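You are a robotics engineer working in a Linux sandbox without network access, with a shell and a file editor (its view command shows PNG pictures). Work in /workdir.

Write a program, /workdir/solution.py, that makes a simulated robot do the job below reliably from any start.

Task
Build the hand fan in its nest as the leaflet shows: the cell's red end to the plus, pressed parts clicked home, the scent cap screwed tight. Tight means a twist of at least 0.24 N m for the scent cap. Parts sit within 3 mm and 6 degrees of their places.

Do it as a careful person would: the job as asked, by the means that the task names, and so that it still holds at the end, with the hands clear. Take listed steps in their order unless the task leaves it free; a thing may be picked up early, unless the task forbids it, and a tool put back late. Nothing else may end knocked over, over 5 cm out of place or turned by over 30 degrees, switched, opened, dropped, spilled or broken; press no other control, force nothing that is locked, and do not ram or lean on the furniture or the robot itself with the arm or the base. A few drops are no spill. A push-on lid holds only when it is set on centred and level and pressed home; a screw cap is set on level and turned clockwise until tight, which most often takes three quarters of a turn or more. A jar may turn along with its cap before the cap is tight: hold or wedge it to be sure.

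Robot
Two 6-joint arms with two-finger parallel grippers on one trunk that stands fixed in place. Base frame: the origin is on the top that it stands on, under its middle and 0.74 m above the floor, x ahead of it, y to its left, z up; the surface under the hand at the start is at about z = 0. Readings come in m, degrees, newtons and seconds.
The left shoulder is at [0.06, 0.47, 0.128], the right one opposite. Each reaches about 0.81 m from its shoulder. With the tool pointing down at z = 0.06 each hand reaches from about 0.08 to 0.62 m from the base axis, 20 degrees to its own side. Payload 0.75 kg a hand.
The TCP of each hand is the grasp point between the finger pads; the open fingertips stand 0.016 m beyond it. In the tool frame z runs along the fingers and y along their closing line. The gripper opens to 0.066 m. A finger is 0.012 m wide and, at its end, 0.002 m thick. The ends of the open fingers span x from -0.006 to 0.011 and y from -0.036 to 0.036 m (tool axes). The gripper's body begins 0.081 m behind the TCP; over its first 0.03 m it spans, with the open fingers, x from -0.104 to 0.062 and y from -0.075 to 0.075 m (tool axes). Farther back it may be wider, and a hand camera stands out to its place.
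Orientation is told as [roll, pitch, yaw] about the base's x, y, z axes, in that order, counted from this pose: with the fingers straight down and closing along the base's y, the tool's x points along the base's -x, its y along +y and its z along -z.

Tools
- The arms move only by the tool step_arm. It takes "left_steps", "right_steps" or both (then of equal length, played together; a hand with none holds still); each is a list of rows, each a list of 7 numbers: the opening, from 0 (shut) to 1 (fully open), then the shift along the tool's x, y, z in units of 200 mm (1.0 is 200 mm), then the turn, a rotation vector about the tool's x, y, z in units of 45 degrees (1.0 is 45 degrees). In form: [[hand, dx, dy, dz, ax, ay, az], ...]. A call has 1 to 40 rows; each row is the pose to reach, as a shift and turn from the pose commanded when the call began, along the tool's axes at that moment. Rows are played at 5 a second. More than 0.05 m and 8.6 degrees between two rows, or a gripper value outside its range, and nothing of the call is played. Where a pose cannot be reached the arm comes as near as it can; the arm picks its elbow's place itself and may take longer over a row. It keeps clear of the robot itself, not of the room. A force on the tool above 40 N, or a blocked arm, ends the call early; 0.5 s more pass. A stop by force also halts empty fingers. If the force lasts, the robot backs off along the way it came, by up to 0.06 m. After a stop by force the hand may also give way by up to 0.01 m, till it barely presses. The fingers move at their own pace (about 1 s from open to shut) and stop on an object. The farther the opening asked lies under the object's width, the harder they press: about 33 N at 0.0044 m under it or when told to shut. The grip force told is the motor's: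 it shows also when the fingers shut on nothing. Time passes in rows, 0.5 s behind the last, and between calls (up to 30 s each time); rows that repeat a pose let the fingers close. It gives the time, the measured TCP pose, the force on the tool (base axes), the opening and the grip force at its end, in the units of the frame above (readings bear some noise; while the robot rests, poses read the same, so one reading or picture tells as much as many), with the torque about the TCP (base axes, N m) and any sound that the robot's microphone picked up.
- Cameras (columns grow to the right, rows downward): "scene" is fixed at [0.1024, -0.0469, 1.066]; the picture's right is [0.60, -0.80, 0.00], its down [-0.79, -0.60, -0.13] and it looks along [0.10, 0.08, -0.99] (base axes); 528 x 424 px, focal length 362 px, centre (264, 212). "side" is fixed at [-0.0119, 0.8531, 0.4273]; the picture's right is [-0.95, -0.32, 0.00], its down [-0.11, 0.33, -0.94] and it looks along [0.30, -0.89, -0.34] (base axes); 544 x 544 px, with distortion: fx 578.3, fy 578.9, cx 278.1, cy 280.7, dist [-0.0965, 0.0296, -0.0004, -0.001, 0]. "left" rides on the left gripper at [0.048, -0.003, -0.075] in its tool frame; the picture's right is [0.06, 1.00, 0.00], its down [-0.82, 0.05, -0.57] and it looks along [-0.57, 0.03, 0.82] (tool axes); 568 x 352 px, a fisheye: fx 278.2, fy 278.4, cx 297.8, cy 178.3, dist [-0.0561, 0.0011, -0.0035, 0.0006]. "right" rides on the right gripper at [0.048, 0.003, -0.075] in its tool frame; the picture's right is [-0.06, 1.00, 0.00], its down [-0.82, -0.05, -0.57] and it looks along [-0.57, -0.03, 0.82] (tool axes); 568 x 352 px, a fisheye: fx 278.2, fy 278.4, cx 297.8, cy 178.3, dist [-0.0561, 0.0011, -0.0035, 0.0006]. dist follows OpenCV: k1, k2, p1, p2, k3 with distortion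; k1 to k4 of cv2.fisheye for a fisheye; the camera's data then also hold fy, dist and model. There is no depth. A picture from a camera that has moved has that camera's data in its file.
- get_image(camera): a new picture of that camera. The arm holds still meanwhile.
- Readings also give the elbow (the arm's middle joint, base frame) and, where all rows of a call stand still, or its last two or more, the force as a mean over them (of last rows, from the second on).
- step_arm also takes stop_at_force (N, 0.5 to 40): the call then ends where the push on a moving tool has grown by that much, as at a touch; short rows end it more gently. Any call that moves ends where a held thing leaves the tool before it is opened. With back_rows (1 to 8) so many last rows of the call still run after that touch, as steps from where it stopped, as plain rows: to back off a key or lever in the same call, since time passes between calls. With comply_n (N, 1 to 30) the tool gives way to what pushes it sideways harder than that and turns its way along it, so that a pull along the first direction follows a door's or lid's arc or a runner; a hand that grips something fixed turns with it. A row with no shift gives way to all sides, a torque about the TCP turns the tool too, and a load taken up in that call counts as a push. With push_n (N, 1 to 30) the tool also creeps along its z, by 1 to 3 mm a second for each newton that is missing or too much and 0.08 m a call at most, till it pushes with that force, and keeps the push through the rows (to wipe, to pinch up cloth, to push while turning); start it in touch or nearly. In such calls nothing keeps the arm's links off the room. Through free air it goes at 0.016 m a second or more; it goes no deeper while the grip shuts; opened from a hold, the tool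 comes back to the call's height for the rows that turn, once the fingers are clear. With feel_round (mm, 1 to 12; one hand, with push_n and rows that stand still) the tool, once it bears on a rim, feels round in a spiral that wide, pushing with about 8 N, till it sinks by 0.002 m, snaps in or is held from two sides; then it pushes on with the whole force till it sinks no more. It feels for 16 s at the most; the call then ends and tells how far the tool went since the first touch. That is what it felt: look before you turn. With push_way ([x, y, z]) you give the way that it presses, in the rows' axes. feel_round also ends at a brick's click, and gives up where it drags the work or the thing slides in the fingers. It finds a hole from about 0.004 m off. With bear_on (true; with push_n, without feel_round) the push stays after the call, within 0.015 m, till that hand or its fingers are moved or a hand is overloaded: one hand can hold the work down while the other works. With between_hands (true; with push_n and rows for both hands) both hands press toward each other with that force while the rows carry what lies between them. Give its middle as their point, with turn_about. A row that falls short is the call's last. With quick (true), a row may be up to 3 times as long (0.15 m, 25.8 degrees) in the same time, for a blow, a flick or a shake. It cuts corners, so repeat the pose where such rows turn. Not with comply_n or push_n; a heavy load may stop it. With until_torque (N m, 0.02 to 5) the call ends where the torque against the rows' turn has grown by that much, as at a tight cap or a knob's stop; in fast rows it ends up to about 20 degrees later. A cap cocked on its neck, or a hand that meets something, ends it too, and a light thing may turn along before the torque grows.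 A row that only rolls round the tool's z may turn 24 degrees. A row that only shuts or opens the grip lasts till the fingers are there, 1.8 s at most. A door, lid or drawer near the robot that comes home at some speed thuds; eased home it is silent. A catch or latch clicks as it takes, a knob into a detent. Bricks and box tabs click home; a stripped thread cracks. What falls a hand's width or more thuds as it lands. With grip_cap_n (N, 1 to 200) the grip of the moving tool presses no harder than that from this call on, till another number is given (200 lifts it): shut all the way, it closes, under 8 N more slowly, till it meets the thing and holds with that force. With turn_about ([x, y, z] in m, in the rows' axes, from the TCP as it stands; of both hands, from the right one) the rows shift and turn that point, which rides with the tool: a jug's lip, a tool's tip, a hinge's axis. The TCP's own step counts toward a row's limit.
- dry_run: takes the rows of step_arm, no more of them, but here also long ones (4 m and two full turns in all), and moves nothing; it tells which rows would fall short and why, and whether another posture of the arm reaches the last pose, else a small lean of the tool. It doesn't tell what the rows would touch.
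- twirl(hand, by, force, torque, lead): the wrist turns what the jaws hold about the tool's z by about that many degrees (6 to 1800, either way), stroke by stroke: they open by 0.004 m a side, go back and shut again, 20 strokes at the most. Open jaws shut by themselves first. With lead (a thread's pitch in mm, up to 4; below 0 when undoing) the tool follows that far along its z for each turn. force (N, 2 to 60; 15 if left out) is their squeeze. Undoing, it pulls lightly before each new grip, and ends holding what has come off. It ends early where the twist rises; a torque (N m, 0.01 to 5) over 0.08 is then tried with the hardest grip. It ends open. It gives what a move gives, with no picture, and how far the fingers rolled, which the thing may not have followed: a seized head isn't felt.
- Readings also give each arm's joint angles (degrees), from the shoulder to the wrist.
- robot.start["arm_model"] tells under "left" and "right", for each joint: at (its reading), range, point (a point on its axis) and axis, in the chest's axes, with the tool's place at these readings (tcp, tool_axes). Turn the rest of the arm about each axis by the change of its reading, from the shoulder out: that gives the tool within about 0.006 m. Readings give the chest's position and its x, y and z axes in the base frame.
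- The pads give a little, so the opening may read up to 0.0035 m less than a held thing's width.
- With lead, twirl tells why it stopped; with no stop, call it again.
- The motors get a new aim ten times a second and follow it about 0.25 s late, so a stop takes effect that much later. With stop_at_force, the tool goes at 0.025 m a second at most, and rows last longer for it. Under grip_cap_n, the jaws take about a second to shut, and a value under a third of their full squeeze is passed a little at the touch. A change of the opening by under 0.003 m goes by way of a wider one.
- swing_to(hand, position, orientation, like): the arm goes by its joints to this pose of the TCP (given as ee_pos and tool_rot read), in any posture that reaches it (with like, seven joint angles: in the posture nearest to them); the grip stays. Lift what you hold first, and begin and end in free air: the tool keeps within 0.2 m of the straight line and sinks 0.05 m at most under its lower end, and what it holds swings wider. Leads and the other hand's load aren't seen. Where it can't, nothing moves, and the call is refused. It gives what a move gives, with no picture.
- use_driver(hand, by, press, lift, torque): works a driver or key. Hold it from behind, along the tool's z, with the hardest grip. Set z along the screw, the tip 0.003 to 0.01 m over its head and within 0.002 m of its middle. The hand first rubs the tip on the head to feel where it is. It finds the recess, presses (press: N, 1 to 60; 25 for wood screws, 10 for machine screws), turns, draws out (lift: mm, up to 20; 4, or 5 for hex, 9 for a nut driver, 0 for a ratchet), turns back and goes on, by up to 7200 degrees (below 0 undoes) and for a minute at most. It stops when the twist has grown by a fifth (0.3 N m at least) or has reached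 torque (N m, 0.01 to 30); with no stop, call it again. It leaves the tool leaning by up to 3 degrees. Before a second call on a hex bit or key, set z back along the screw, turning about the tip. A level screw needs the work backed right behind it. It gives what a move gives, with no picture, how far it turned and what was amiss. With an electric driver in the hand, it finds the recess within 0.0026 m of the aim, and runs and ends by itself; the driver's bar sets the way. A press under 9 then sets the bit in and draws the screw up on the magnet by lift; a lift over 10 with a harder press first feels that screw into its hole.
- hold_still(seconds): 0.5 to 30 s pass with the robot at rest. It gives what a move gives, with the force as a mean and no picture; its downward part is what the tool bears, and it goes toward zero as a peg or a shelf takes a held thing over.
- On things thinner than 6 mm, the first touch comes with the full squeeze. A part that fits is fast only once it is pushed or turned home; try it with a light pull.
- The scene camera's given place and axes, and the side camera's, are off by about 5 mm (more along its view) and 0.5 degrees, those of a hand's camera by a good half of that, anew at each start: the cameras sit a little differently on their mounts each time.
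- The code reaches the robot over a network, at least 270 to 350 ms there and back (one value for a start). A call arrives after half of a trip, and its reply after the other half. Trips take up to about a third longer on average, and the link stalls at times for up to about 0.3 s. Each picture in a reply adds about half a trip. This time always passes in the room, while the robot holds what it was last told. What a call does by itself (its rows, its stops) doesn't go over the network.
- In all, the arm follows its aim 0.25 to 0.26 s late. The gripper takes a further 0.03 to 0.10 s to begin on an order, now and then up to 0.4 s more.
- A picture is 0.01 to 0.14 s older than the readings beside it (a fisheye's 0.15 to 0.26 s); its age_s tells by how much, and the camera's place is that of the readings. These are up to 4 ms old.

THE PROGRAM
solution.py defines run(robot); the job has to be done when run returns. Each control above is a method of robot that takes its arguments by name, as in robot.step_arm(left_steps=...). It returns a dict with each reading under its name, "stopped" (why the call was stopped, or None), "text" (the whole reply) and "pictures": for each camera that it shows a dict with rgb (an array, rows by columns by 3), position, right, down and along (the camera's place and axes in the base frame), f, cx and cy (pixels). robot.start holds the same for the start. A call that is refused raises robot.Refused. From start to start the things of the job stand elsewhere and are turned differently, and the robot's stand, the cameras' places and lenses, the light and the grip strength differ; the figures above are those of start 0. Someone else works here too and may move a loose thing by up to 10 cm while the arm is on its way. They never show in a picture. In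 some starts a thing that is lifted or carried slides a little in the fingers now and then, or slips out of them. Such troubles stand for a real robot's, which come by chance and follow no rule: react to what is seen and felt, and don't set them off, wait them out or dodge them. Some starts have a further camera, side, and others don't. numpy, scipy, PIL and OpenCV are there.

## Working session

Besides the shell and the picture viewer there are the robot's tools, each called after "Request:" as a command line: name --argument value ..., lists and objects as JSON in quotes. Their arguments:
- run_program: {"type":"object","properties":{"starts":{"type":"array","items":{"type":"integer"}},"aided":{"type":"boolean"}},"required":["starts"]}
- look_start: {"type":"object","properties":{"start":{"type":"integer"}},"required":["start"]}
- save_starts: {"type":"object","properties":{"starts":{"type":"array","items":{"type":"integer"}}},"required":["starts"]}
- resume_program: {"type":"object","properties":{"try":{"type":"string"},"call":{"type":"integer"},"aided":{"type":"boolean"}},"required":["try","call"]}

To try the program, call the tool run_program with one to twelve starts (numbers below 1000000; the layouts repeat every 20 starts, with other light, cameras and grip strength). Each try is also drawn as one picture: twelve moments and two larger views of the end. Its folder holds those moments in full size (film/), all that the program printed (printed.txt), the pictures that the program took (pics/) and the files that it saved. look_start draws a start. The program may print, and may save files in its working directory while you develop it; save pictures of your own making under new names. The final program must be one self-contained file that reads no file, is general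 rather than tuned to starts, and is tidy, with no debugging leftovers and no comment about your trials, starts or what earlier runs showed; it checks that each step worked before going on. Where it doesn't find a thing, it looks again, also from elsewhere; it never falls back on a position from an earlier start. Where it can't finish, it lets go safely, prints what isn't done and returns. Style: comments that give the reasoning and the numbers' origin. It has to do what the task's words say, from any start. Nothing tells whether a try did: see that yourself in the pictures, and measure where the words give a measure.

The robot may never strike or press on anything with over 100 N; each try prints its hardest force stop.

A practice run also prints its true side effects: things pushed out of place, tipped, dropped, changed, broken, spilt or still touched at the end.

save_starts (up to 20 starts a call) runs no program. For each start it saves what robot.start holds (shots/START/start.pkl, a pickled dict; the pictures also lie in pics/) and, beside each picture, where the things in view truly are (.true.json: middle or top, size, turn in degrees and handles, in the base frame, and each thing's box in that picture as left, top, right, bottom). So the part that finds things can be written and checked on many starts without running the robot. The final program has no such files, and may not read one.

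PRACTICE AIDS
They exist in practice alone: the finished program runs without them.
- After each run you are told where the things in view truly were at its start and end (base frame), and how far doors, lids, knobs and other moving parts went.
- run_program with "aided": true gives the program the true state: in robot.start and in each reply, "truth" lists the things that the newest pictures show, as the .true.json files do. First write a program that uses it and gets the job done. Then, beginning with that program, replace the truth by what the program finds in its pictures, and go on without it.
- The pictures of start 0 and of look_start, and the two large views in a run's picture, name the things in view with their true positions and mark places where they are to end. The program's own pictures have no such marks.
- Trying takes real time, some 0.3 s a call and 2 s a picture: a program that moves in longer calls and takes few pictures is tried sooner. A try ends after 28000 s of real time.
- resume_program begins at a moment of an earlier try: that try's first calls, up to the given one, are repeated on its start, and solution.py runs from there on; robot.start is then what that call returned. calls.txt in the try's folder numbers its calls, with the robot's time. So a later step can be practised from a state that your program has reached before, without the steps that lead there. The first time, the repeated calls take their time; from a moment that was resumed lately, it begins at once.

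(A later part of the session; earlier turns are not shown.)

```bash
cd /workdir && cat src/50*.py src/60*.py src/65*.py
```

```text
# --------------------------------------------------------------------------------------
# The hand: how it looks to its own camera, and the room it takes up.
# --------------------------------------------------------------------------------------

# One finger of the shut gripper in the tool frame, from its outline in the hand cameras.
TIP_NEAR, TIP_FAR, ROOT_FAR = (8.7, -0.15, 16), (-1.1, -0.15, 16), (-21.6, 5.55, -40)
TIP_BACK, MIDDLE_BACK = (8.7, 1.85, 16), (14.85, 15.3, -15)
FINGER_OUTLINE = [TIP_NEAR, TIP_FAR, ROOT_FAR, (-32, 8, -66), (-30, 50, -75), (20, 90, -75),
                  (28, 34, -52), (27, 29, -47), (19, 24, -36), TIP_BACK, TIP_NEAR]


def both_fingers(points, width):
    points = np.asarray(points, float) + (0, width / 2, 0)
    return points, points * (1, -1, 1)


def finger_shape(width):
    shape = Shape()
    for a, b in ((TIP_NEAR, TIP_FAR), (TIP_FAR, ROOT_FAR), (TIP_BACK, MIDDLE_BACK)):
        for points in both_fingers(np.linspace(a, b, 21)[1:-1], width):
            shape.curve(points)
    return shape


def mask_fingers(view, mount, width):
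    outline = np.vstack([np.linspace(a, b, 8) for a, b in zip(FINGER_OUTLINE, FINGER_OUTLINE[1:])])
    mask = np.zeros_like(view.usable)
    for points in both_fingers(outline, width):
        pixels = view.lens.project(apply(inverse(mount), points))
        cv2.fillPoly(mask, [np.round(pixels).astype(np.int32)], 1)
    view.usable[cv2.dilate(mask, np.ones((7, 7), np.uint8)) > 0] = 0


# Boxes round the gripper's rail, its camera, the bracket opposite that, and the wrist.
HAND_BOXES = (((-24, -75, -100), (24, 75, -72)), ((30, -12, -92), (62, 12, -66)),
              ((-115, -24, -140), (-24, 24, -98)), ((-36, -36, -235), (36, 36, -110)))
HAND_BODY = np.vstack([list(itertools.product(*(np.linspace(a, b, (b - a) // 37 + 2)
                                                for a, b in zip(*box)))) for box in HAND_BOXES])


def finger_points(width):
    sections = ((16, -2.0, 9.5, 0, 2.2), (-15, -13, 15, 3, 15.3), (-45, -24, 27, 6, 29))
    corners = np.array([[(x, y, z) for x in (x0, (x0 + x1) / 2, x1) for y in (y0, y1)]
                        for z, x0, x1, y0, y1 in sections])
    finger = np.vstack([np.linspace(corners[0], corners[1], 9),
                        np.linspace(corners[1], corners[2], 4)[1:]]).reshape(-1, 3)
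    return np.vstack(both_fingers(finger, width))


def hand_points(arm):
    """Points all over the hand and what it holds, in the tool frame."""
    if arm.load is None:
        return np.vstack([HAND_BODY, finger_points(arm.opening)])
    part, held = arm.load
    return np.vstack([HAND_BODY, finger_points(part.width), apply(held, part.points)])


def take_picture(arm):
    arm.rest()
    picture = arm.robot.get_image(camera=arm.side)["pictures"][arm.side]
    if arm.mount is None:  # the picture's data tell the mount as it was drawn up
        axes = np.transpose([picture["right"], picture["down"], picture["along"]])
        arm.mount = inverse(arm.chain.forward(arm.q)) @ pose(
            nearest_rotation(axes), 1000 * np.array(picture["position"]))
    view = View(picture, arm.tool() @ arm.mount)
    rows, columns = np.indices(view.usable.shape)
    middle = np.array(view.usable.shape) / 2
    view.usable[np.hypot(rows - middle[0], columns - middle[1]) > 262] = 0  # the lens's rim
    return view


def look(arm):
    view = take_picture(arm)
    mask_fingers(view, arm.mount, arm.width)
    return view


def calibrate_camera(arm):
    """The camera sits a few mm off its mount; the fingers' outlines tell how."""
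    place = None
    for opening in (12.0, 38.0, FULL_OPENING):
        arm.jaws(opening)
        view, fingers = take_picture(arm), finger_shape(arm.width)
        if place is None:
            place = inverse(arm.mount)
            carry = adjoint(arm.mount)
            covariance = carry @ spread(3, 3, 0.25, 0.25) @ carry.T
            starts = [found for z in (-6, -3, 0, 3, 6)
                      for found in view.search(fingers, place @ level(z=z), 8, keep=1)]
        fit = max((view.refine(fingers, start, place, covariance, reaches=(4, 3, 2, 2))
                   for start in starts), key=lambda f: f.support)
        place, covariance, starts = fit.place, fit.covariance, [fit.place]
    arm.mount = inverse(place)
    return fit.support



# --------------------------------------------------------------------------------------
# The site: what stands where, and how the arms' readings err.
# --------------------------------------------------------------------------------------

PLATE_TOP = 10.0  # the shell's head lies on the nest's plate
STAND = Shape().tube(0, 52, 0, 40).tube(0, 25, 0, 900)  # the robot's own pole


class Site:
    def __init__(self, robot):
        self.arms = [Arm(robot, "left"), Arm(robot, "right")]
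        self.parts = parts_of_the_fan()
        self.nest = None
        self.fixtures = [(STAND, np.eye(4))]  # what is neither a part nor the nest
        self.sightings = []  # of the nest: (arm, joint angles, Fit in the camera's frame)
        self.surveys = 0
        self.in_doubt = False  # whether something may have moved since the last survey

    def work(self):
        """The nest with the parts that are in it, in the shell's frame."""
        shape = Shape().add(nest_shape(), level(z=-9.0), edges=not self.parts[0].fitted)
        for part in self.parts:
            if part.fitted:
                shape.add(part.shape, part.seat, edges=part.looks <= 1)
        return shape

    def work_place(self):
        return self.nest @ level(z=PLATE_TOP)

    def obstacles(self, without=None):
        loose = [(part.shape, part.place) for part in self.parts
                 if part.place is not None and part is not without]
        work = [] if self.nest is None else [(self.work(), self.work_place())]
        return loose + work + self.fixtures

    def calibrate(self):
        """Find the joints' zero errors with which the nest stands still and lies level."""
        noise = spread(0.7, 0.7, 0.25, 0.25)  # what zero errors alone do not explain

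        def errors(x):
            zeros = {"left": x[:6], "right": x[6:12]}
            rows = [x[:12] / (2.5 * DEG)]
            for arm, q, fit in self.sightings:
                seen = arm.chain.forward(q + zeros[arm.side]) @ arm.mount @ fit.place
                error = to_twist(inverse(level(x[12], x[13], PLATE_TOP, x[14])) @ seen)
                rows.append(np.linalg.solve(np.linalg.cholesky(fit.covariance + noise), error))
            return np.concatenate(rows)

        start = np.r_[self.arms[0].zero_error, self.arms[1].zero_error,
                      self.nest[:2, 3], yaw_of(self.nest)]
        result = least_squares(errors, start, x_scale=[DEG] * 12 + [3, 3, DEG],
                               loss="soft_l1", f_scale=2, max_nfev=12)
        self.arms[0].zero_error, self.arms[1].zero_error = result.x[:6], result.x[6:12]
        self.nest = level(*result.x[12:14], 0, result.x[14])


def clearance(points, obstacles):
    """The least distance from the points to the obstacles, counted up to 40 mm."""
    least = 40.0
    for shape, place in obstacles:
        local = apply(inverse(place), points)
        low, high = shape.bounds()
        local = local[((local > low - least) & (local < high + least)).all(1)]
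        if len(local):
            least = min(least, shape.distance(local).min())
    return least


def body_room(tool, obstacles):
    points = apply(tool, HAND_BODY)
    return min(clearance(points, obstacles), points[:, 2].min())


def find(view, shape, expected, covariance, reach=0.0, yaws=(0.0,), heights=(0.0,), screens=()):
    """The best fit of a shape near its expected pose in the base frame."""
    back = inverse(view.camera)
    prior, screens = back @ expected, [(other, back @ place) for other, place in screens]
    fits = [view.refine(shape, prior, prior, covariance, screens)]
    for z in heights if reach else ():
        for start in view.search(shape, prior @ level(z=z), reach, yaws, screens):
            fits.append(view.refine(shape, start, start @ level(z=-z), covariance, screens))
    return max(fits, key=lambda fit: fit.support)


# --------------------------------------------------------------------------------------
# Ways through free air.
# --------------------------------------------------------------------------------------

CARRY_HEIGHT = 50.0  # nothing that lies loose on the bench is taller than 34 mm


def crossing(arm, q, goal, q_goal):
    """Joint angles along a straight line on which a held part stays level; None if out of reach."""
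    start = arm.tool(q)
    turn = goal[:3, :3] @ start[:3, :3].T
    rough = (q_goal - q)[[0, 5]] @ np.sign(arm.chain.axes[[0, 5], 2])
    yaw = rough + wrapped(yaw_of(turn) - rough)
    rest = vector_of(rotation_of([0, 0, -yaw]) @ turn)
    shift = goal[:3, 3] - start[:3, 3]
    count = int(max(np.linalg.norm(shift) / 30, abs(yaw) / (7 * DEG),
                    np.linalg.norm(rest) / (5 * DEG))) + 1
    path = [q]
    for part in np.arange(1, count + 1) / count:
        rotation = rotation_of([0, 0, yaw * part]) @ rotation_of(rest * part) @ start[:3, :3]
        q = arm.reach(pose(rotation, start[:3, 3] + shift * part), path[-1])
        if q is None:
            return None
        path.append(q)
    return path[1:] if np.abs(path[-1] - q_goal).max() < DEG else None


def route(arm, goal, obstacles):
    """Up, across and down to `goal`, as low as keeps 12 mm clear of everything."""
    points, start, q_goal = hand_points(arm), arm.tool(), arm.posture(goal)
    if q_goal is None:
        raise Interrupted("a pose is out of reach")

    def raised(place, height):
        return shifted(place, z=max(0, height - apply(place, points)[:, 2].min()))

    def drawn(place, anchor, distance):
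        way = (anchor - place[:3, 3])[:2]
        return shifted(place, *unit(way) * min(distance, np.linalg.norm(way) / 2))

    # Nearer to the shoulder the arm can go higher; amid its half of the bench it has most room.
    detours = [(arm.chain.shoulder, 0)] + [(anchor, distance) for distance in (60, 140) for anchor
                                           in (arm.chain.shoulder, (300, 200 * arm.sign, 0))]
    for detour, height in itertools.product(detours, CARRY_HEIGHT + np.arange(5) * 20):
        first, last = raised(start, height), raised(goal, height)
        path = [arm.q]
        stops = [first, drawn(first, *detour), drawn(last, *detour), last, goal]
        for index, stop in enumerate(stops):
            q = arm.posture(stop) if index >= 2 else arm.reach(stop, path[-1])
            leg = None if q is None else crossing(arm, path[-1], stop, q)
            if leg is None or (0 < index < 4 and min(
                    clearance(apply(arm.tool(step), points), obstacles) for step in leg) < 12):
                break
            path += [step for step in leg if np.abs(step - path[-1]).max() > 1e-4]
        else:
            return path[1:] or path
    raise Interrupted("there is no free way for the hand")


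def strain(arm, goal):
    """How awkward a pose is, with room to rise above it: 0 when easy, inf when out of reach."""
    q = arm.posture(shifted(goal, z=70))
    if q is None or arm.posture(goal) is None:
        return np.inf
    bend, roll = q[2] / DEG, abs(q[5]) / DEG
    # A stretched arm moves in jerks; a folded one brings the wrist close to its own base.
    if not 25 < bend < 150:
        return np.inf
    return max(0, (55 - bend) / 15) ** 2 + max(0, (bend - 130) / 15) ** 2 + (roll / 150) ** 4


def travel(site, arm, goal):
    arm.follow(route(arm, goal, site.obstacles()))


def parking_place(arm):
    return pose(pointing(0, 0), (250, 440 * arm.sign, 200))


def park(site, arm):
    if np.linalg.norm(arm.miss(parking_place(arm))) > 30:
        travel(site, arm, parking_place(arm))


def aimed(arm, target, yaw, lean, distance):
    """The tool pose from which the camera has `target` in the middle of its picture."""
    rotation = pointing(yaw, lean)
    return pose(rotation, target - rotation @ apply(arm.mount, (0, 0, distance)))


def sight_nest(site, arm):
    """Look at the nest from several sides; the differences show the joints' zero errors."""
    middle, count = apply(site.nest, (-50, 0, 10)), 0
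    out = np.arctan2(*(middle - arm.chain.shoulder)[1::-1])
    for turn, distance in ((0, 230), (-55, 170), (55, 170), (0, 150), (-30, 200), (30, 200)):
        goals = [aimed(arm, middle, out + turn * DEG, lean * DEG, distance + back)
                 for back in (0, 50, 100) for lean in (-15, 0, 15, 25)]
        goals = [goal for goal in goals if strain(arm, shifted(goal, z=-40)) < 2
                 and apply(goal, FINGERTIP)[2] > 60
                 and clearance(apply(goal, hand_points(arm)), site.obstacles()) > 25]
        if not goals or count == 4:
            continue
        travel(site, arm, goals[0])
        # Until the first sighting, the camera may be some centimetres from where it is read.
        search = (14,) if count else (40, np.radians([-5, 0, 5]), (-16, -8, 0, 8, 16))
        view = look(arm)
        fit = find(view, site.work(), site.work_place(), spread(10, 8, 3, 3), *search)
        note("nest", arm, view, site.work(), fit, site.work_place())
        if fit.support > 0.55:
            site.sightings.append((arm, arm.q.copy(), fit))
            site.calibrate()
            count += 1
    log("  zero", np.degrees(arm.zero_error), site.nest[:2, 3])
    if count < 2:
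        raise Interrupted(f"the {arm.side} hand's camera does not make out the nest")


# --------------------------------------------------------------------------------------
# The survey: a map of the bench from the hand cameras, and what lies where on it.
# --------------------------------------------------------------------------------------

class Map:
    """The bench from above, 2.5 mm to a cell, each cell mostly from the camera nearest to it."""

    CORNER, SIZE, CELL = np.array([-20.0, -700.0]), (320, 540), 2.5

    def __init__(self, views):
        self.views = views
        self.points = np.dstack([*(np.indices(self.SIZE) * self.CELL + self.CORNER[:, None, None]),
                                 np.full(self.SIZE, 10.0)]).astype(np.float32)
        total, weights = 0, 1e-12
        for view in views:
            points = np.float32(apply(inverse(view.camera), self.points))
            inward = np.minimum(cv2.distanceTransform(view.usable, cv2.DIST_L2, 3), 12)
            weight = (sample(inward, view.lens.project(points)) * (points[..., 2] > 0)
                      * (300 / np.linalg.norm(points, axis=2)) ** 12)
            total, weights = total + view.tints(points) * weight[..., None], weights + weight
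        self.tints = np.float32(total / weights[..., None])
        # The mat's own sheen takes it up to 0.7 of the straight way to grey.
        red, blue = self.tints[..., 0] / GREY[0], self.tints[..., 1] / GREY[1]
        self.unknown = (red > 0.7) | (np.abs(blue - red) > 0.45)

    def explain(self, shape, place):
        """Strike a thing that has been found off the map."""
        gap = shape.distance(apply(inverse(place), self.points[self.unknown]) * (1, 1, 0.8))
        self.unknown[self.unknown] = gap > 3

    def matches(self, shape, like, yaws, count):
        """The (merit, pose) pairs at which a shape covers most likeness with bare mat around it."""
        half = int(np.linalg.norm(np.abs(shape.bounds()).max(0)[:2]) / self.CELL) + 6
        x, y = (np.indices((2 * half + 1,) * 2).reshape(2, -1) - half) * self.CELL
        gap = np.min([shape.distance(np.c_[x, y, 0 * x + z]) for z in (1, 5, 10, 16)], 0)
        gap = np.float32(gap.reshape(2 * half + 1, -1))
        merits = []
        for yaw in yaws:
            turned = cv2.warpAffine(gap, cv2.getRotationMatrix2D((half, half), yaw / DEG, 1),
                                    gap.shape, borderValue=99)
            inside, around = (cv2.filter2D(np.float32(layer), -1, np.float32(zone / zone.sum()))
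                              for layer, zone in ((like, turned <= 0),
                                                  (self.unknown, (turned > 4) & (turned < 11))))
            merits.append(inside - around)
        merit, best = np.max(merits, 0), np.argmax(merits, 0)
        peaks = np.argwhere((merit >= cv2.dilate(merit, np.ones((11, 11)))) & (merit > 0.1))
        peaks = sorted(map(tuple, peaks), key=lambda cell: -merit[cell])[:count]
        return [(merit[cell], level(*self.points[cell][:2], 0, yaws[best[cell]])) for cell in peaks]

    def likeness(self, tint):
        like = np.zeros(self.SIZE)
        like[self.unknown] = likeness(self.tints[self.unknown], tint)
        return like

    def views_of(self, shape, place):
        """The two views that show most of a shape from nearest by."""
        def worth(view):
            points = apply(inverse(view.camera) @ place, shape.edges[:, :3])
            return view.shows(points).mean() ** 2 / np.linalg.norm(points.mean(0))
        return sorted(self.views, key=worth, reverse=True)[:2]


def likeness(tints, tint):
    """From 0 to 1, how well tints match a part's; a sheen may wash out half of its colour."""
    washed = np.r_[np.add(tint[:2], GREY) / 2, tint[2]]
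    return np.max([np.exp(-0.5 * (((tints - shade) / (0.14, 0.14, 0.4)) ** 2).sum(-1))
                   for shade in np.linspace(tint, washed, 3)], 0)


class Clutter:
    """Whatever else is on the mat, taken to be 30 mm tall. It serves as a Shape for clearance."""

    def __init__(self, bench):
        # What sticks out by under 10 mm is the parallax of something known.
        taken = cv2.morphologyEx(np.uint8(bench.unknown), cv2.MORPH_OPEN, np.ones((5, 5)))
        self.gap = np.minimum(cv2.distanceTransform(1 - taken, cv2.DIST_L2, 5) * Map.CELL, 99)

    def bounds(self):
        return np.r_[Map.CORNER, 0], np.r_[Map.CORNER + np.multiply(Map.SIZE, Map.CELL), 30]

    def distance(self, points):
        cells = (points[:, 1::-1] - Map.CORNER[::-1]) / Map.CELL
        return np.hypot(sample(self.gap, cells), np.maximum(points[:, 2] - 30, 0))


def turned_right(part, sightings):
    """Of the turns that give a part the same outline, the one that its mark bears out.

    `sightings` are (view, the part's pose in that view's frame).
    """
    if part.mark is None:
        return np.eye(4)
    spot, weights = part.mark
    patch = spot + 1.5 * np.array([(0, 0, 0), (1, 0, 0), (-1, 0, 0), (0, 1, 0), (0, -1, 0)])

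    def evidence(yaw):
        values = []
        for view, place in sightings:
            place = place @ level(yaw=yaw)
            seen = view.shows(apply(place, patch)) & ~part.shape.hides(patch, inverse(place)[:3, 3])
            values += list(view.tints(apply(place, patch))[seen] @ weights)
        return np.mean(values or [0])
    log("      mark", part.name, np.array([evidence(yaw) for yaw in part.grip_yaws]))
    return level(yaw=max(part.grip_yaws, key=evidence))


def identify(bench, part):
    """Where a part lies: the match on the map that its edges in the pictures bear out best."""
    # Much else on the bench is grey, so a grey part has to fit better than a coloured one.
    best = 0.75 + 0.5 * likeness(np.r_[GREY, part.tint[2]], part.tint), None
    for merit, place in bench.matches(part.shape, bench.likeness(part.tint), part.yaws(10), 5):
        if merit + 1 < best[0]:
            break
        views = bench.views_of(part.shape, place)
        place = place @ turned_right(part, [(view, inverse(view.camera) @ place) for view in views])
        yaws = np.radians([-12, -6, -3, 0, 3, 6, 12] if part.looks else [0])
        fits = [find(view, part.shape, place, spread(5, 3, 1, 5), 9 + part.radius / 12, yaws)
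                for view in views]
        view, fit = max(zip(views, fits), key=lambda pair: pair[1].support)
        log("     ", part.name, "merit %.2f" % merit, place[:2, 3], np.array([f.support for f in fits]))
        if merit + fit.support > best[0] and fit.support > 0.4:
            seen = view.camera @ fit.place
            turn = turned_right(part, [(view, fit.place) for view, fit in zip(views, fits)])
            best = merit + fit.support, level(*seen[:2, 3], 0, yaw_of(seen)) @ turn
    return best[1]


def locate_nest(bench):
    """The nest's pose, from pictures whose cameras may yet be some degrees off; or None."""
    shape, yaws = nest_shape(), np.radians([-12, -8, -4, 0, 4, 8, 12])
    for _, place in bench.matches(shape, bench.likeness(GREY + (0.65,)), yaws * 2, 6):
        for view in bench.views_of(shape, place):
            fit = find(view, shape, place, spread(10, 10, 3, 3), 40, yaws, (-16, 0, 16))
            log("      nest", place[:2, 3], fit.support, fit.count)
            if fit.support > 0.6 and fit.count > 150:
                seen = view.camera @ fit.place
                return level(*seen[:2, 3], 0, yaw_of(seen))
    return None


def tall_things(bench, nest):
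    """The leaflet, as the widest straight foot behind the nest, and the wall behind the bench."""
    ahead = bench.points[..., 0] - nest[0, 3]
    wall = bench.unknown[:, np.abs(bench.points[0, :, 1]) < 450].mean(1) > 0.9
    wall = bench.points[wall & (ahead[:, 0] > 150), 0, 0].min(initial=1000)
    foot = bench.matches(Shape().box(0, 16, -212, 212, 0, 20),
                         bench.unknown & (ahead > 0) & (bench.points[..., 0] < wall - 40)
                         & (np.abs(bench.points[..., 1] - nest[1, 3]) < 400),
                         np.radians(np.arange(-12, 12.1, 1.5)), 1)
    return [(leaflet_shape(), place) for _, place in foot] + [
        (Shape().box(wall, wall + 200, -900, 900, 0, 900), np.eye(4))]


# The tool's x, y and lean for a hand's pictures: from 215 mm up they cover its half of the bench.
SURVEY = ((220, 330, -24), (180, 130, -15), (300, 110, -10), (350, 120, 8),
          (390, 380, 20), (370, 390, 2), (320, 370, -12))


def survey(site):
    """Pictures of the whole bench as (arm, joint angles, view), each time from other places."""
    shift = ((0, 0, 0), (-30, 45, 0), (0, -35, -25))[site.surveys % 3]
    site.surveys += 1
    shots = []
    for arm in site.arms:
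        park(site, arm)
    for arm in site.arms:
        arm.opening = FULL_OPENING
        for x, y, lean in SURVEY:
            place = np.add((x, y, 215), shift) * (1, arm.sign, 1)
            travel(site, arm, pose(pointing(0, lean * DEG), place))
            shots.append((arm, arm.q.copy(), look(arm)))
            note("survey", arm, shots[-1][2], None, None, None)
        park(site, arm)
    return shots


def take_stock(site, shots):
    """Note where the loose parts and everything else lie."""
    for arm, q, view in shots:
        view.camera = arm.tool(q) @ arm.mount  # with the joints' zero errors as now known
    bench = Map([view for _, _, view in shots])
    bench.explain(site.work(), site.work_place())
    tall = tall_things(bench, site.nest)
    for part in site.parts:
        if not part.fitted:
            # One that sits askew on the work is not on the map; one that is missed may still be there.
            found = identify(bench, part) if part.place is None or part.place[2, 3] < 8 else None
            part.place = part.place if found is None else found
            log("   found", part.name, None if part.place is None else (part.place[:2, 3], round(yaw_of(part.place) / DEG)))
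            if part.place is not None:
                bench.explain(part.shape, part.place)
    site.fixtures = [(STAND, np.eye(4)), (Clutter(bench), np.eye(4))] + tall
    site.in_doubt = False


def set_up(site):
    """Find the nest, calibrate both arms on it, and find the parts."""
    for arm in site.arms:
        arm.swing(arm.posture(parking_place(arm)))
        calibrate_camera(arm)
    while site.nest is None:
        if site.surveys == 3:
            raise Interrupted("the nest is not to be seen")
        shots = survey(site)
        bench = Map([view for _, _, view in shots])
        site.nest = locate_nest(bench)
    site.fixtures += tall_things(bench, site.nest)
    for arm in site.arms:
        sight_nest(site, arm)
        park(site, arm)
    take_stock(site, shots)
```

```bash
cd /workdir && cat src/70*.py src/75*.py src/80*.py
```

```text
# --------------------------------------------------------------------------------------
# Choosing a hand and a grasp.
# --------------------------------------------------------------------------------------

LEANS = np.radians([0, 10, -10, 20, -20, 30, -30, 40])  # leaning the fingers lengthens the reach


def alike(one, other):
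    gap = to_twist(inverse(one) @ other)
    return np.linalg.norm(gap[:3]) < 14 and np.linalg.norm(gap[3:]) < 15 * DEG


def grasp_costs(arm, part, place, lean, obstacles):
    """For each way to hold a part at `place`: the arm's strain and the hand's want of room."""
    fingers, costs = finger_points(part.width + 8), []
    for yaw in part.grip_yaws:
        tool = place @ part.grasp(yaw, lean)
        cost = strain(arm, tool)
        if cost < np.inf:
            room = min(clearance(apply(tool, fingers), obstacles), body_room(tool, obstacles) - 12)
            cost += np.inf if room < -1.5 else (max(0, 8 - room) / 5) ** 2
            cost += 3 * sum(alike(tool, other) for other in part.botched)
        costs.append(cost)
    return np.array(costs)


def best_move(site, part, source, target, arms):
    """The cheapest (cost, arm, grasp, target) to take a part from a pose (None: any) to another."""
    obstacles, best = site.obstacles(without=part), (np.inf, None, None, None)
    for lean, arm in itertools.product(LEANS, arms):
        base = (lean / (15 * DEG)) ** 2
        if base >= best[0]:
            break
        picks = 0 * part.grip_yaws if source is None else grasp_costs(arm, part, source, lean, obstacles)
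        if base + picks.min() >= best[0]:
            continue
        drops = grasp_costs(arm, part, target, lean, obstacles)
        i, j = (picks.argmin(), drops.argmin()) if part.round else [(picks + drops).argmin()] * 2
        if base + picks[i] + drops[j] < best[0]:
            turned = target @ level(yaw=part.grip_yaws[j] - part.grip_yaws[i])
            best = base + picks[i] + drops[j], arm, part.grasp(part.grip_yaws[i], lean), turned
    return best


def free_spots(site, part, near):
    """Bare places for a part in the middle of the bench, the nearest to all of `near` first."""
    obstacles = site.obstacles(without=part)
    spots = [level(x, y) for x in range(140, 400, 30) for y in range(-300, 301, 30)]
    spots.sort(key=lambda spot: max(np.linalg.norm(spot[:2, 3] - point[:2]) for point in near))
    for spot, yaw in itertools.product(spots, [0] if part.round else np.radians([0, 90, 180, 270])):
        if clearance(apply(spot @ level(yaw=yaw), part.points), obstacles) > 25:
            yield spot @ level(yaw=yaw)


def plan(site, part):
    """The arm, grasp and target of the next move, and whether that move seats the part."""
    seat = site.work_place() @ shifted(part.seat, z=part.entry / 2)
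    direct = best_move(site, part, part.place, seat, site.arms)
    ideal = best_move(site, part, None, seat, site.arms)
    log("  plan", direct[0], ideal[0])
    if ideal[1] is None:
        raise Interrupted("neither hand can reach its seat")
    if direct[0] < ideal[0] + 1.5:
        return (*direct[1:], True)
    # A part that is awkward to reach is first laid down where the better hand can take it.
    best = direct[0] - 1, *direct[1:], True
    shoulders = [arm.chain.shoulder for arm in (ideal[1], site.arms[int(part.place[1, 3] < 0)])]
    for spot in itertools.islice(free_spots(site, part, shoulders), 16):
        first = best_move(site, part, part.place, spot, site.arms)
        cost = first[0] / 4 + best_move(site, part, spot, seat, [ideal[1]])[0]
        if cost < best[0]:
            best = cost, *first[1:], False
        if best[0] < ideal[0] + 0.7:
            break
    if best[0] == np.inf:
        raise Interrupted("neither hand can reach it")
    return best[1:]


# --------------------------------------------------------------------------------------
# Taking up and laying down.
# --------------------------------------------------------------------------------------

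GRIP = 25  # N; firm enough to push a part home with, and gentle on the plastic


def measure(site, arm, part, reach):
    """Where a part lies, seen from where the hand is now; None if it is not about its place."""
    view, screens = look(arm), [(site.work(), site.work_place())]
    yaws = part.yaws(8) if reach > 20 else (0.0,)
    fit = find(view, part.shape, part.place, spread(6, 1.5, 0.7, 6), reach, yaws, screens=screens)
    note(part.name, arm, view, part.shape, fit, part.place)
    if fit.support < 0.55:
        return None
    place = view.camera @ fit.place
    if part.mark is not None:  # the outline alone may have it the wrong way round
        place = place @ level(yaw=min(part.grip_yaws, key=lambda yaw: abs(
            wrapped(yaw_of(place) + yaw - yaw_of(part.place)))))
        place = find(view, part.shape, place, spread(2, 1, 0.5, 2), screens=screens).place
        place = view.camera @ place
    return place


def grips(arm, part):
    """Whether the shut fingers stand at the part's width; the pads give by up to 3.5 mm."""
    return -4 < arm.width - part.width < 2


def pick(site, arm, part, grasp):
    """Close in on a part, looking twice on the way, and take it up."""
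    fingers = apply(part.place @ grasp, finger_points(part.width + 16))
    arm.opening = part.width + (16 if clearance(fingers, site.obstacles(without=part)) > 0 else 8)
    part.botched.append(part.place @ grasp)  # until it has worked
    travel(site, arm, shifted(part.place @ grasp, z=max(part.top - part.grip[2] + 18, 38)))
    for reach, height, slack in ((24, part.top - part.grip[2] + 5, 1.4), (5, 0, 0.9)):
        before, part.place = part.place, measure(site, arm, part, reach)
        if part.place is None:
            raise Interrupted("it is no longer where it was")
        if part.round:  # keep the hand's turn, whichever way the part's own x axis points now
            grasp = level(yaw=yaw_of(before) - yaw_of(part.place)) @ grasp
        if not alike(part.place @ grasp, part.botched[-1]):  # the room for the hand is not known
            part.botched.pop()
            raise Interrupted("it has been moved")
        goal = shifted(part.place @ grasp, z=height)
        arm.slide(goal)
        if not arm.settle(goal, slack, 0.75 * slack):
            raise Interrupted("the hand does not get to it")
    held = inverse(arm.tool()) @ part.place
    arm.jaws(0.0, grip_cap_n=GRIP)
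    log("  miss", arm.miss(part.place @ grasp), "width", arm.width, arm.squeeze)
    if not grips(arm, part):
        raise Interrupted("the fingers did not close on it")
    part.botched.pop()
    part.origin, part.place = part.place, None
    arm.load = part, shifted(held, y=-apply(held, part.grip)[1])  # the fingers have centred it
    arm.slide(shifted(arm.tool(), z=15))
    check_load(arm, look(arm), spread(0.6, 0.4, 1, 2))


def held_as_seen(arm, view, covariance):
    """The held part's pose in the tool frame, and how far that is from what was assumed."""
    part, held = arm.load
    if not grips(arm, part):
        raise Interrupted("it has slipped out of the fingers")
    prior = inverse(arm.mount) @ held
    fits = [(view.refine(part.shape, prior @ level(z=z), prior @ level(z=z * (z < -3)), covariance,
                         reaches=(3, 3, 2, 2)), z) for z in (0, -2.5, 2.5, -5, 5, -7.5)]
    # A slide has to fit clearly better than none.
    fit, _ = max(fits, key=lambda pair: pair[0].support - 0.015 * abs(pair[1]))
    note(part.name + " held", arm, view, part.shape, fit, arm.tool() @ held)
    if fit.support < 0.4:
        raise Interrupted("it has turned in the fingers")
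    seen = arm.mount @ fit.place
    return seen, np.linalg.norm(apply(seen, part.grip) - apply(held, part.grip))


def check_load(arm, view, covariance):
    """Measure the held part. One that has slid far is held too near its top to be pressed home."""
    held, slide = held_as_seen(arm, view, covariance)
    arm.load = arm.load[0], held
    if slide > 3:
        raise Interrupted("it has slid in the fingers")


def let_go(arm, part):
    """Take the pressure off, open just enough, and rise clear of the part."""
    arm.load = None
    arm.slide(shifted(arm.tool(), z=-0.2), 0)
    arm.jaws(part.width + 7)
    arm.slide(shifted(arm.tool(), z=part.top - part.grip[2] + 10), 0)


def put_down(site, arm, spot, doubt=3):
    """Set the load down, feeling for the bench: it may hang up to `doubt` mm lower than thought."""
    part, held = arm.load
    goal = spot @ inverse(held)
    travel(site, arm, shifted(goal, z=doubt + 8))
    arm.slide(shifted(goal, z=doubt + 1), 0)
    height = arm.bear_down(goal, 4, -8)
    log("  down", height)
    if height > doubt + 1.5:
        raise Interrupted("something is in the way on the bench")
    part.place = spot
    let_go(arm, part)


def put_back(site, arm):
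    """Lay the load where it came from, or else on any free spot that the hand can get to."""
    part, held = arm.load
    spots = free_spots(site, part, [arm.chain.shoulder, arm.tool()[:3, 3]])
    for spot in itertools.chain([part.origin], spots):
        if part.round:
            spot = spot @ level(yaw=yaw_of(inverse(spot) @ arm.tool() @ held))
        for turn in (0, 45, -45, 90, -90, 135, -135, 180) if part.round else (0,):
            goal = spot @ level(yaw=turn * DEG) @ inverse(held)
            if spot[2, 3] < 8 and can_go(site, arm, goal):
                return put_down(site, arm, goal @ held, doubt=20)
    raise Interrupted("there is no room to lay it down")


def can_go(site, arm, goal):
    if strain(arm, goal) == np.inf or body_room(goal, site.obstacles()) < 10:
        return False
    try:
        return bool(route(arm, shifted(goal, z=28), site.obstacles()))
    except Interrupted:
        return False


# --------------------------------------------------------------------------------------
# Seating a part.
# --------------------------------------------------------------------------------------

# Where to try a part, in mm from the measured seat; the tightest fit takes about 0.8 mm of error.
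PECKS = ((0, 0), (0, 0), (1, 0), (-1, 0), (0, 1), (0, -1))


def lifted_clear(site, arm, goal):
    """The pose, raised until the hand and its load are 8 mm clear of everything."""
    points, obstacles = hand_points(arm), site.obstacles()
    for _ in range(10):
        if clearance(apply(goal, points), obstacles) < 8:
            goal = shifted(goal, z=5)
    return goal


def see_work(site, arm, view, screens=()):
    """The work's pose as this arm has it in its present posture."""
    fit = find(view, site.work(), site.work_place(), spread(2, 1.5, 0.5, 0.5), 5, screens=screens)
    note("work", arm, view, site.work(), fit, site.work_place())
    if fit.support < 0.35:
        raise Interrupted("the work is not as it should be")
    if site.parts[0].fitted:
        note_plus(site, view, fit.place)
    return view.camera @ fit.place


def aim(site, arm, target):
    """Measure the held part over the bare mat, then its seat; returns the tool's goal.

    None if the part has moved in the fingers between the two.
    """
    part, held = arm.load
    hover = shifted(target @ inverse(held), z=part.entry / 2 + 10)
    obstacles, out = site.obstacles(), 65 + min(part.radius, 35)

    def bother(shift):
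        under = apply(shifted(target, *shift), part.points) * (1, 1, 0)
        return (strain(arm, shifted(hover, *shift)) + np.linalg.norm(shift) / 60
                - min(clearance(under, obstacles), 25) / 12)
    shifts = [(-back, side * (out + more)) for back in (0, 40, 80) for more in (0, 30)
              for side in (1, -1)]
    travel(site, arm, lifted_clear(site, arm, shifted(hover, *min(shifts, key=bother))))
    check_load(arm, look(arm), spread(0.7, 1.5, 1, 1))
    _, held = arm.load
    hover = shifted(target @ inverse(held), z=part.entry / 2 + 10)
    if part.radius > 30:  # it would hide its own seat
        aside = 60 * hover[:3, 1] * np.sign(hover[:3, 1] @ (arm.chain.shoulder - hover[:3, 3]))
        hover = lifted_clear(site, arm, shifted(hover, *aside))
    travel(site, arm, hover)
    view = look(arm)
    if held_as_seen(arm, view, spread(0.7, 1.5, 1, 1))[1] > 1.8:
        return None
    target = see_work(site, arm, view, [(part.shape, arm.tool() @ held)]) @ part.seat
    if part.round:
        target = target @ level(yaw=yaw_of(inverse(target) @ arm.tool() @ held))
    goal = target @ inverse(held)
    if part.radius > 30:
        travel(site, arm, shifted(goal, z=part.entry + 8))
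    return goal


def height_over(arm, goal):
    return -arm.miss(goal, arm.load[1][:3, 3])[2]


def engage(arm, goal):
    """Lower the part onto its seat again and again, a little off each time, till it sinks in."""
    part, held = arm.load
    for offset in PECKS:
        aimed_at = shifted(goal, *offset)
        arm.slide(shifted(aimed_at, z=part.entry + 2.5), 0)
        arm.settle(shifted(aimed_at, z=part.entry + 2.5), 0.45, 0.8, held[:3, 3])
        log("  peck", offset, -arm.miss(goal, held[:3, 3]))
        force, height = 0, height_over(arm, goal)
        while force <= 6:
            arm.slide(shifted(aimed_at, z=height - 2), force)
            before, height = height, height_over(arm, goal)
            log("    F", force, -arm.miss(goal, held[:3, 3]), arm.force, arm.heard)
            if height < part.entry - 2.5 or "snap" in arm.heard:
                return True
            force += 2 * (before - height < 0.6)
    return False


def press(arm, goal):
    """Push on, harder whenever the part stops sinking; tells whether one that should has clicked."""
    part, _ = arm.load
    force, height = 2, height_over(arm, goal)
    while force <= (22 if part.clicks else 4) and height > -4:
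        clicked = "snap" in arm.heard
        arm.slide(shifted(arm.tool(), z=-1.2), force)
        before, height = height, height_over(arm, goal)
        log("    press", force, -arm.miss(goal, arm.load[1][:3, 3]), arm.force, arm.heard)
        if clicked and before - height < 0.6:
            break
        force += 2 * (before - height < 0.6)
    return "snap" in arm.heard or not part.clicks


def inspect(site, arm, part, goal, held):
    """Look at a part that has been let go: its pose (None if not seen), and whether it is seated."""
    for aside, up in ((0, 30), (20, 40), (-20, 40)):
        arm.slide(lifted_clear(site, arm, shifted(goal @ level(y=aside), z=up)))
        view = look(arm)
        work = see_work(site, arm, view, [(part.shape, goal @ held)])
        seat, yaws = work @ part.seat, part.yaws(8) if part.round else (0,)
        fit = find(view, part.shape, seat, spread(1, 3, 2, 2), 3, yaws, (-3, 0, 3, 6),
                   [(site.work(), work)])
        note("seated", arm, view, part.shape, fit, seat)
        off = inverse(seat) @ view.camera @ fit.place
        # One view tells the height to about 2 mm; a part that sits on a rim is 5 mm high or askew.
        if fit.support > 0.5 and max(np.hypot(*off[:2, 3]), off[2, 3]) < 3 and tilt_of(off) < 5 * DEG:
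            return None, True
    return site.work_place() @ part.seat @ off if fit.support > 0.5 else None, False


def note_plus(site, view, shell):
    """Compare the floor under the cell's two ends: the plus label is red."""
    cell = next(part for part in site.parts if part.name == "short cell")
    patch = np.array([(9 + x, y, -2.2) for x in (-4, 4) for y in (-4, 4)])  # round the white cross
    ends = apply(shell @ cell.seat, [patch, patch * (-1, 1, 1)])
    if not cell.fitted and view.shows(ends).all():
        here, there = view.tints(ends)[..., 0].mean(1)
        log("  plus", here, there)
        if there > max(here, LILAC[0]) + 0.4:
            cell.seat = cell.seat @ level(yaw=np.pi)


def seat_part(site, arm, target):
    """Put the held part into its seat, let go, and see that it is home."""
    part, _ = arm.load
    arm.heard.clear()
    try:
        for _ in range(3):
            goal = aim(site, arm, target)
            if goal is not None:
                held = arm.load[1]
                if engage(arm, goal) and press(arm, goal):
                    break
                arm.slide(shifted(goal, z=part.entry + 10), 0)
        else:
            raise Interrupted("it does not go into its seat")
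    finally:
        if part.clicks and "snap" in arm.heard:  # it is fast now, and must not be lifted again
            part.fitted, arm.load = True, None
    if part is site.parts[-1]:
        part.fitted, arm.load = True, None  # nor must the cap, once it has been turned
        run_down(site, arm, goal, held)
    let_go(arm, part)
    if not part.fitted:
        part.place, part.fitted = inspect(site, arm, part, goal, held)
        if not part.fitted:
            raise Interrupted("it is not home")


# --------------------------------------------------------------------------------------
# The scent cap.
# --------------------------------------------------------------------------------------

TIGHT = 0.24   # N m, as the task asks
CAP_GRIP = 31  # N; the fingers then slip at about 0.5 N m, which spares the thread


def twist_on(arm, count=1):
    """N m about the vertical against a clockwise turn, from the wrist's last motor alone."""
    axis, readings = arm.tool()[:3, 2], [arm.torque]
    for _ in range(count - 1):
        arm.rest()
        readings.append(arm.torque)
    return np.mean(readings, 0) @ axis / axis[2]


def regrip(arm, cap, at, start, end):
    """Open, go back round the cap and grip it again; returns the wrist's own friction."""
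    arm.jaws(cap.width + 11)
    path = [arm.q]
    for angle in np.linspace(start, end + 5, int(abs(end - start) / 7) + 2):
        path.append(arm.near(at(angle), path[-1]))
    arm.follow(path[1:], 0)
    arm.slide(at(end))
    friction = twist_on(arm, 3)
    if not arm.settle(at(end), 0.8, 0.7):
        raise Interrupted("the hand does not get to the cap")
    arm.jaws(0.0, grip_cap_n=CAP_GRIP)
    if not grips(arm, cap):
        raise Interrupted("the fingers did not close on the cap")
    return friction


def turn_cap(arm, goal, force=3):
    """Turn at whatever height the cap has come to, bearing down: a pull would unsnap the grille."""
    arm.slide(shifted(goal, z=-arm.miss(goal)[2] - 0.3), force)


def run_down(site, arm, goal, held):
    """Turn the cap that has been set on, stroke by stroke, until it binds."""
    cap, obstacles = site.parts[-1], site.obstacles()

    def at(angle):
        return shifted(goal @ held, z=1.5) @ level(yaw=angle * DEG) @ inverse(held)

    def is_free(angle):
        return strain(arm, at(angle)) < 6 and body_room(at(angle), obstacles) > 15
    low, high = (15 * way * len(list(itertools.takewhile(is_free, way * np.arange(15, 61, 15))))
                 for way in (-1, 1))
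    angle, friction, binding = 0, np.inf, 0
    for turned in range(0, 1200, 15):
        if angle <= low:
            angle, friction = high, regrip(arm, cap, at, angle, high)
        if turned == 900:  # the thread is two turns long, so the grille must be loose and turning
            arm.bear_down(at(angle), 16, -6)
        angle -= 15
        turn_cap(arm, at(angle))
        binding = binding + 1 if twist_on(arm) - friction > 0.17 else 0
        log("    turn", turned, angle, "%.2f %.2f" % (twist_on(arm), friction), -arm.miss(at(angle)), arm.width, arm.heard)
        if binding == 4:  # from the first binding to the thread's end it is about 30 degrees
            break


def brace_pose(work, yaw, roll):
    """Shut fingers, leaning far over, with their tips on the near side of the grille's rim."""
    rotation = pointing(yaw, 55 * DEG) @ rotation_of([0, 0, roll])
    rim = apply(work, (0, 0, 44)) - apply(level(yaw=yaw), (31, 0, 0))
    return pose(rotation, rim - rotation @ FINGERTIP)


def face_to_face(site, cap):
    """(turner, its grasp, helper, its yaw and roll) for two hands that lean in from opposite sides.

    At leans of 25 and 55 degrees the hands stay 29 mm apart through a stroke of 40 degrees.
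    """
    work, obstacles, choices = site.work_place(), site.obstacles(), []
    for turner, helper in (site.arms, site.arms[::-1]):
        for yaw, roll in itertools.product(np.radians(range(0, 360, 10)), (90 * DEG, -90 * DEG)):
            brace = brace_pose(work, yaw + np.pi, roll)
            cost = strain(helper, brace)
            if cost == np.inf:
                continue
            grasp = cap.grasp(yaw - yaw_of(work), 25 * DEG)
            ends = [work @ cap.seat @ level(yaw=turn * DEG) @ grasp for turn in (-20, 20)]
            room = min(body_room(tool, obstacles) for tool in ends + [brace])
            cost += max(strain(turner, end) for end in ends) + (max(0, 30 - room) / 10) ** 2
            cost += (25 * DEG / helper.posture(brace)[4]) ** 2  # a straight wrist is singular
            if room > 10:
                choices.append((cost, turner, grasp, helper, yaw + np.pi, roll))
    if not choices or min(choice[0] for choice in choices) == np.inf:
        raise Interrupted("the two hands cannot both get at the cap")
    return min(choices, key=lambda choice: choice[0])[1:]


def hold_grille(site, helper, yaw, roll):
    """Bring the shut fingers down on the grille's rim till they stop; returns where they came from."""
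    helper.opening = 0.0
    away = shifted(brace_pose(site.work_place(), yaw, roll) @ level(z=-60), z=10)
    travel(site, helper, away)
    brace = brace_pose(see_work(site, helper, look(helper)), yaw, roll)
    helper.slide(shifted(brace, z=6))
    helper.settle(shifted(brace, z=6), 1, 1)
    if abs(helper.bear_down(brace, 8, -6)) > 5:
        raise Interrupted("the other hand does not find the grille's rim")
    log("  helper", -helper.miss(brace), helper.force)
    return away


def stroke(arm, at, move):
    """Turn the hand clockwise through 40 degrees; the twist at every 5 of them."""
    twists = []
    for angle in range(15, -21, -5):
        move(arm, at(angle))
        twists.append(twist_on(arm))
    return np.array(twists)


def tighten(site):
    """The grille turns in the shell at about the twist asked for, so the other hand holds it."""
    cap = site.parts[-1]
    turner, grasp, helper, yaw, roll = face_to_face(site, cap)
    log("## tighten", turner.side, np.degrees([yaw, roll]))
    park(site, helper)
    turner.opening = cap.width + 11
    travel(site, turner, shifted(site.work_place() @ cap.seat @ grasp, z=22))
    place = see_work(site, turner, look(turner)) @ cap.seat

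    def at(angle):
        return place @ level(yaw=angle * DEG) @ grasp
    turner.slide(at(0))
    turner.slide(at(20))
    friction = stroke(turner, at, Arm.slide)  # with open fingers, the twist read is the wrist's own
    away = hold_grille(site, helper, yaw, roll)
    twists = []
    for _ in range(22):  # enough for the whole thread
        regrip(turner, cap, at, -20, 20)
        twists.append(np.mean((stroke(turner, at, turn_cap) - friction)[1:]))
        log("  stroke", "%.2f" % twists[-1], friction, turner.heard, truth(turner))
        if sum(twist > TIGHT + 0.05 for twist in twists) == 2:  # the scatter of a stroke's mean
            break
    turn_cap(turner, at(-18), 1)  # unwind the wrist
    turner.jaws(cap.width + 11)
    helper.slide(shifted(helper.tool(), z=10), 0)
    helper.slide(away)
    park(site, helper)
    turner.slide(shifted(turner.tool(), z=25), 0)
    log("  end", truth(turner))
    if max(twists) < TIGHT + 0.05:
        raise Interrupted(f"it took a twist of only about {max(twists):.2f} N m")


# --------------------------------------------------------------------------------------
# The job.
# --------------------------------------------------------------------------------------

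def recover(site):
    """After a mishap: both hands empty, in free air, and in step with the robot again."""
    site.in_doubt = True
    for arm in site.arms:
        arm.rest()
        if arm.load is not None and not grips(arm, arm.load[0]):
            arm.load = None
        if arm.load is None and arm.opening == 0 and arm.width > 2:
            arm.jaws(arm.width + 7)
        if apply(arm.tool(), FINGERTIP)[2] < 90:
            arm.slide(shifted(arm.tool(), z=30), 0)
        if not arm.in_step:
            arm.swing(arm.near(shifted(arm.tool(), z=10)))
        if arm.load is not None:
            put_back(site, arm)


def persist(site, name, step, tries):
    """Call `step` until it returns True, and recover from whatever interrupts it."""
    upset = False
    for _ in range(tries):
        try:
            if upset:
                recover(site)
                upset = False
            if step():
                return
        except Interrupted as why:
            upset = True
            print(f"{name}: {why}")
            log("!!", name, why, truth(site.arms[0]), truth(site.arms[1]), trace(8 * ("get to" in str(why)) or 1))
    raise Interrupted(name)


def advance(site, part):
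    """Take a part one move nearer to its seat; tells whether it is there."""
    if part.fitted:
        return True
    if part.place is None or site.in_doubt:
        take_stock(site, survey(site))
    if part.place is None:
        raise Interrupted("it is not to be seen")
    arm, grasp, target, final = plan(site, part)
    watch(site)
    log("##", part.name, arm.side, final, "lean", round(tilt_of(grasp @ pose(DOWN)) / DEG), target[:3, 3])
    park(site, site.arms[arm is site.arms[0]])
    pick(site, arm, part, grasp)
    (seat_part if final else put_down)(site, arm, target)
    return part.fitted


def run(robot):
    site = Site(robot)
    set_up(site)
    for part in site.parts:
        persist(site, part.name, lambda: advance(site, part), 10)
        checkpoint(site, part)
    persist(site, "tightening", lambda: tighten(site) or True, 2)
    for arm in site.arms:
        park(site, arm)
```

```bash
cd /workdir && cat dev/exp_cap2.py && for s in 41 71 50 52 54 55; do echo "== $s"; grep -m2 "  miss" runs/034_start$s/notes.txt; grep "stroke" runs/034_start$s/notes.txt | cut -c1-16 | tr -d '\n' | sed 's/  stroke//g'; echo; grep "checkpoint done10" runs/034_start$s/notes.txt; done; ls runs | tail -12
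```

```text
def things(arm):
    arm.robot.get_image(camera=arm.side)
    return [brief(t) for t in arm.robot.last if t['name'] in ('back grille','scent cap')]
_regrip=regrip
def regrip(arm,cap,at,a,b):
    log('   --',things(arm)); n=len(TRACE); f=_regrip(arm,cap,at,a,b); log('   gripped',-arm.miss(at(b)),arm.force,things(arm)); return f
def main(robot):
    site,_=load(robot,'/workdir/runs/029_start60/state_done9.pkl'); cap=site.parts[-1]
    global log
    _log=log
    def log(*a):
        if a and a[0]=='    turn': a=a+(TRACE[-1][3],)
        _log(*a)
    global inspect
    def inspect(*a): raise SystemError
    advance(site,cap); checkpoint(site,'capped')
== 41
  miss [0.81 0.12 0.64] width 40.9 23.5
  miss [ 0.09 -1.36 -0.12] width 40.800000000000004 23.6
 0.42 [0 0.42 [0
== checkpoint done10 call 924
== 71
  miss [ 0.13 -1.26 -3.63] width 40.800000000000004 22.3
  miss [ 0.89  0.91 -0.23] width 22.8 22.9
 0.37 [0 0.39 [0
== checkpoint done10 call 714
== 50
  miss [-0.7  -0.58  0.01] width 41.0 22.4
  miss [ 1.33 -0.09  1.26] width 41.0 22.8
 0.32 [0 0.37 [0
== checkpoint done10 call 1040
== 52
  miss [-0.15  0.31 -2.42] width 41.0 23.7
  miss [-0.79  0.03  0.42] width 41.099999999999994 24.5
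 0.29 [0 0.27 [0 0.30 [0
== checkpoint done10 call 867
== 54
  miss [ 0.11 -0.66  1.43] width 40.9 25.0
  miss [-0.2  -1.32  2.34] width 41.300000000000004 23.8
 0.30 [0 0.29 [0
== checkpoint done10 call 1080
== 55
  miss [ 0.28 -1.13  1.66] width 41.0 25.0
  miss [-0.33  0.95 -0.45] width 40.4 24.9
 -0.07 [ 0.03 [0 0.04 [0 0.05 [0 0.04 [0 0.05 [0 0.03 [0 -0.03 [ -0.01 [ 0.06 [0 0.02 [0 0.04 [0 0.04 [0 0.04 [0 0.04 [0 0.03 [0 0.23 [0 0.28 [0 0.30 [0 0.28 [0 0.28 [0 0.26 [0 0.27 [0 0.26 [0 0.27 [0 0.26 [0 0.27 [0 0.27 [0 0.28 [0 0.29 [0 0.30 [0
== checkpoint done10 call 717
030_start60
031_start60
032_start60
033_start60
034_start41
034_start50
034_start52
034_start54
034_start55
034_start71
035_start50
036_start41
```

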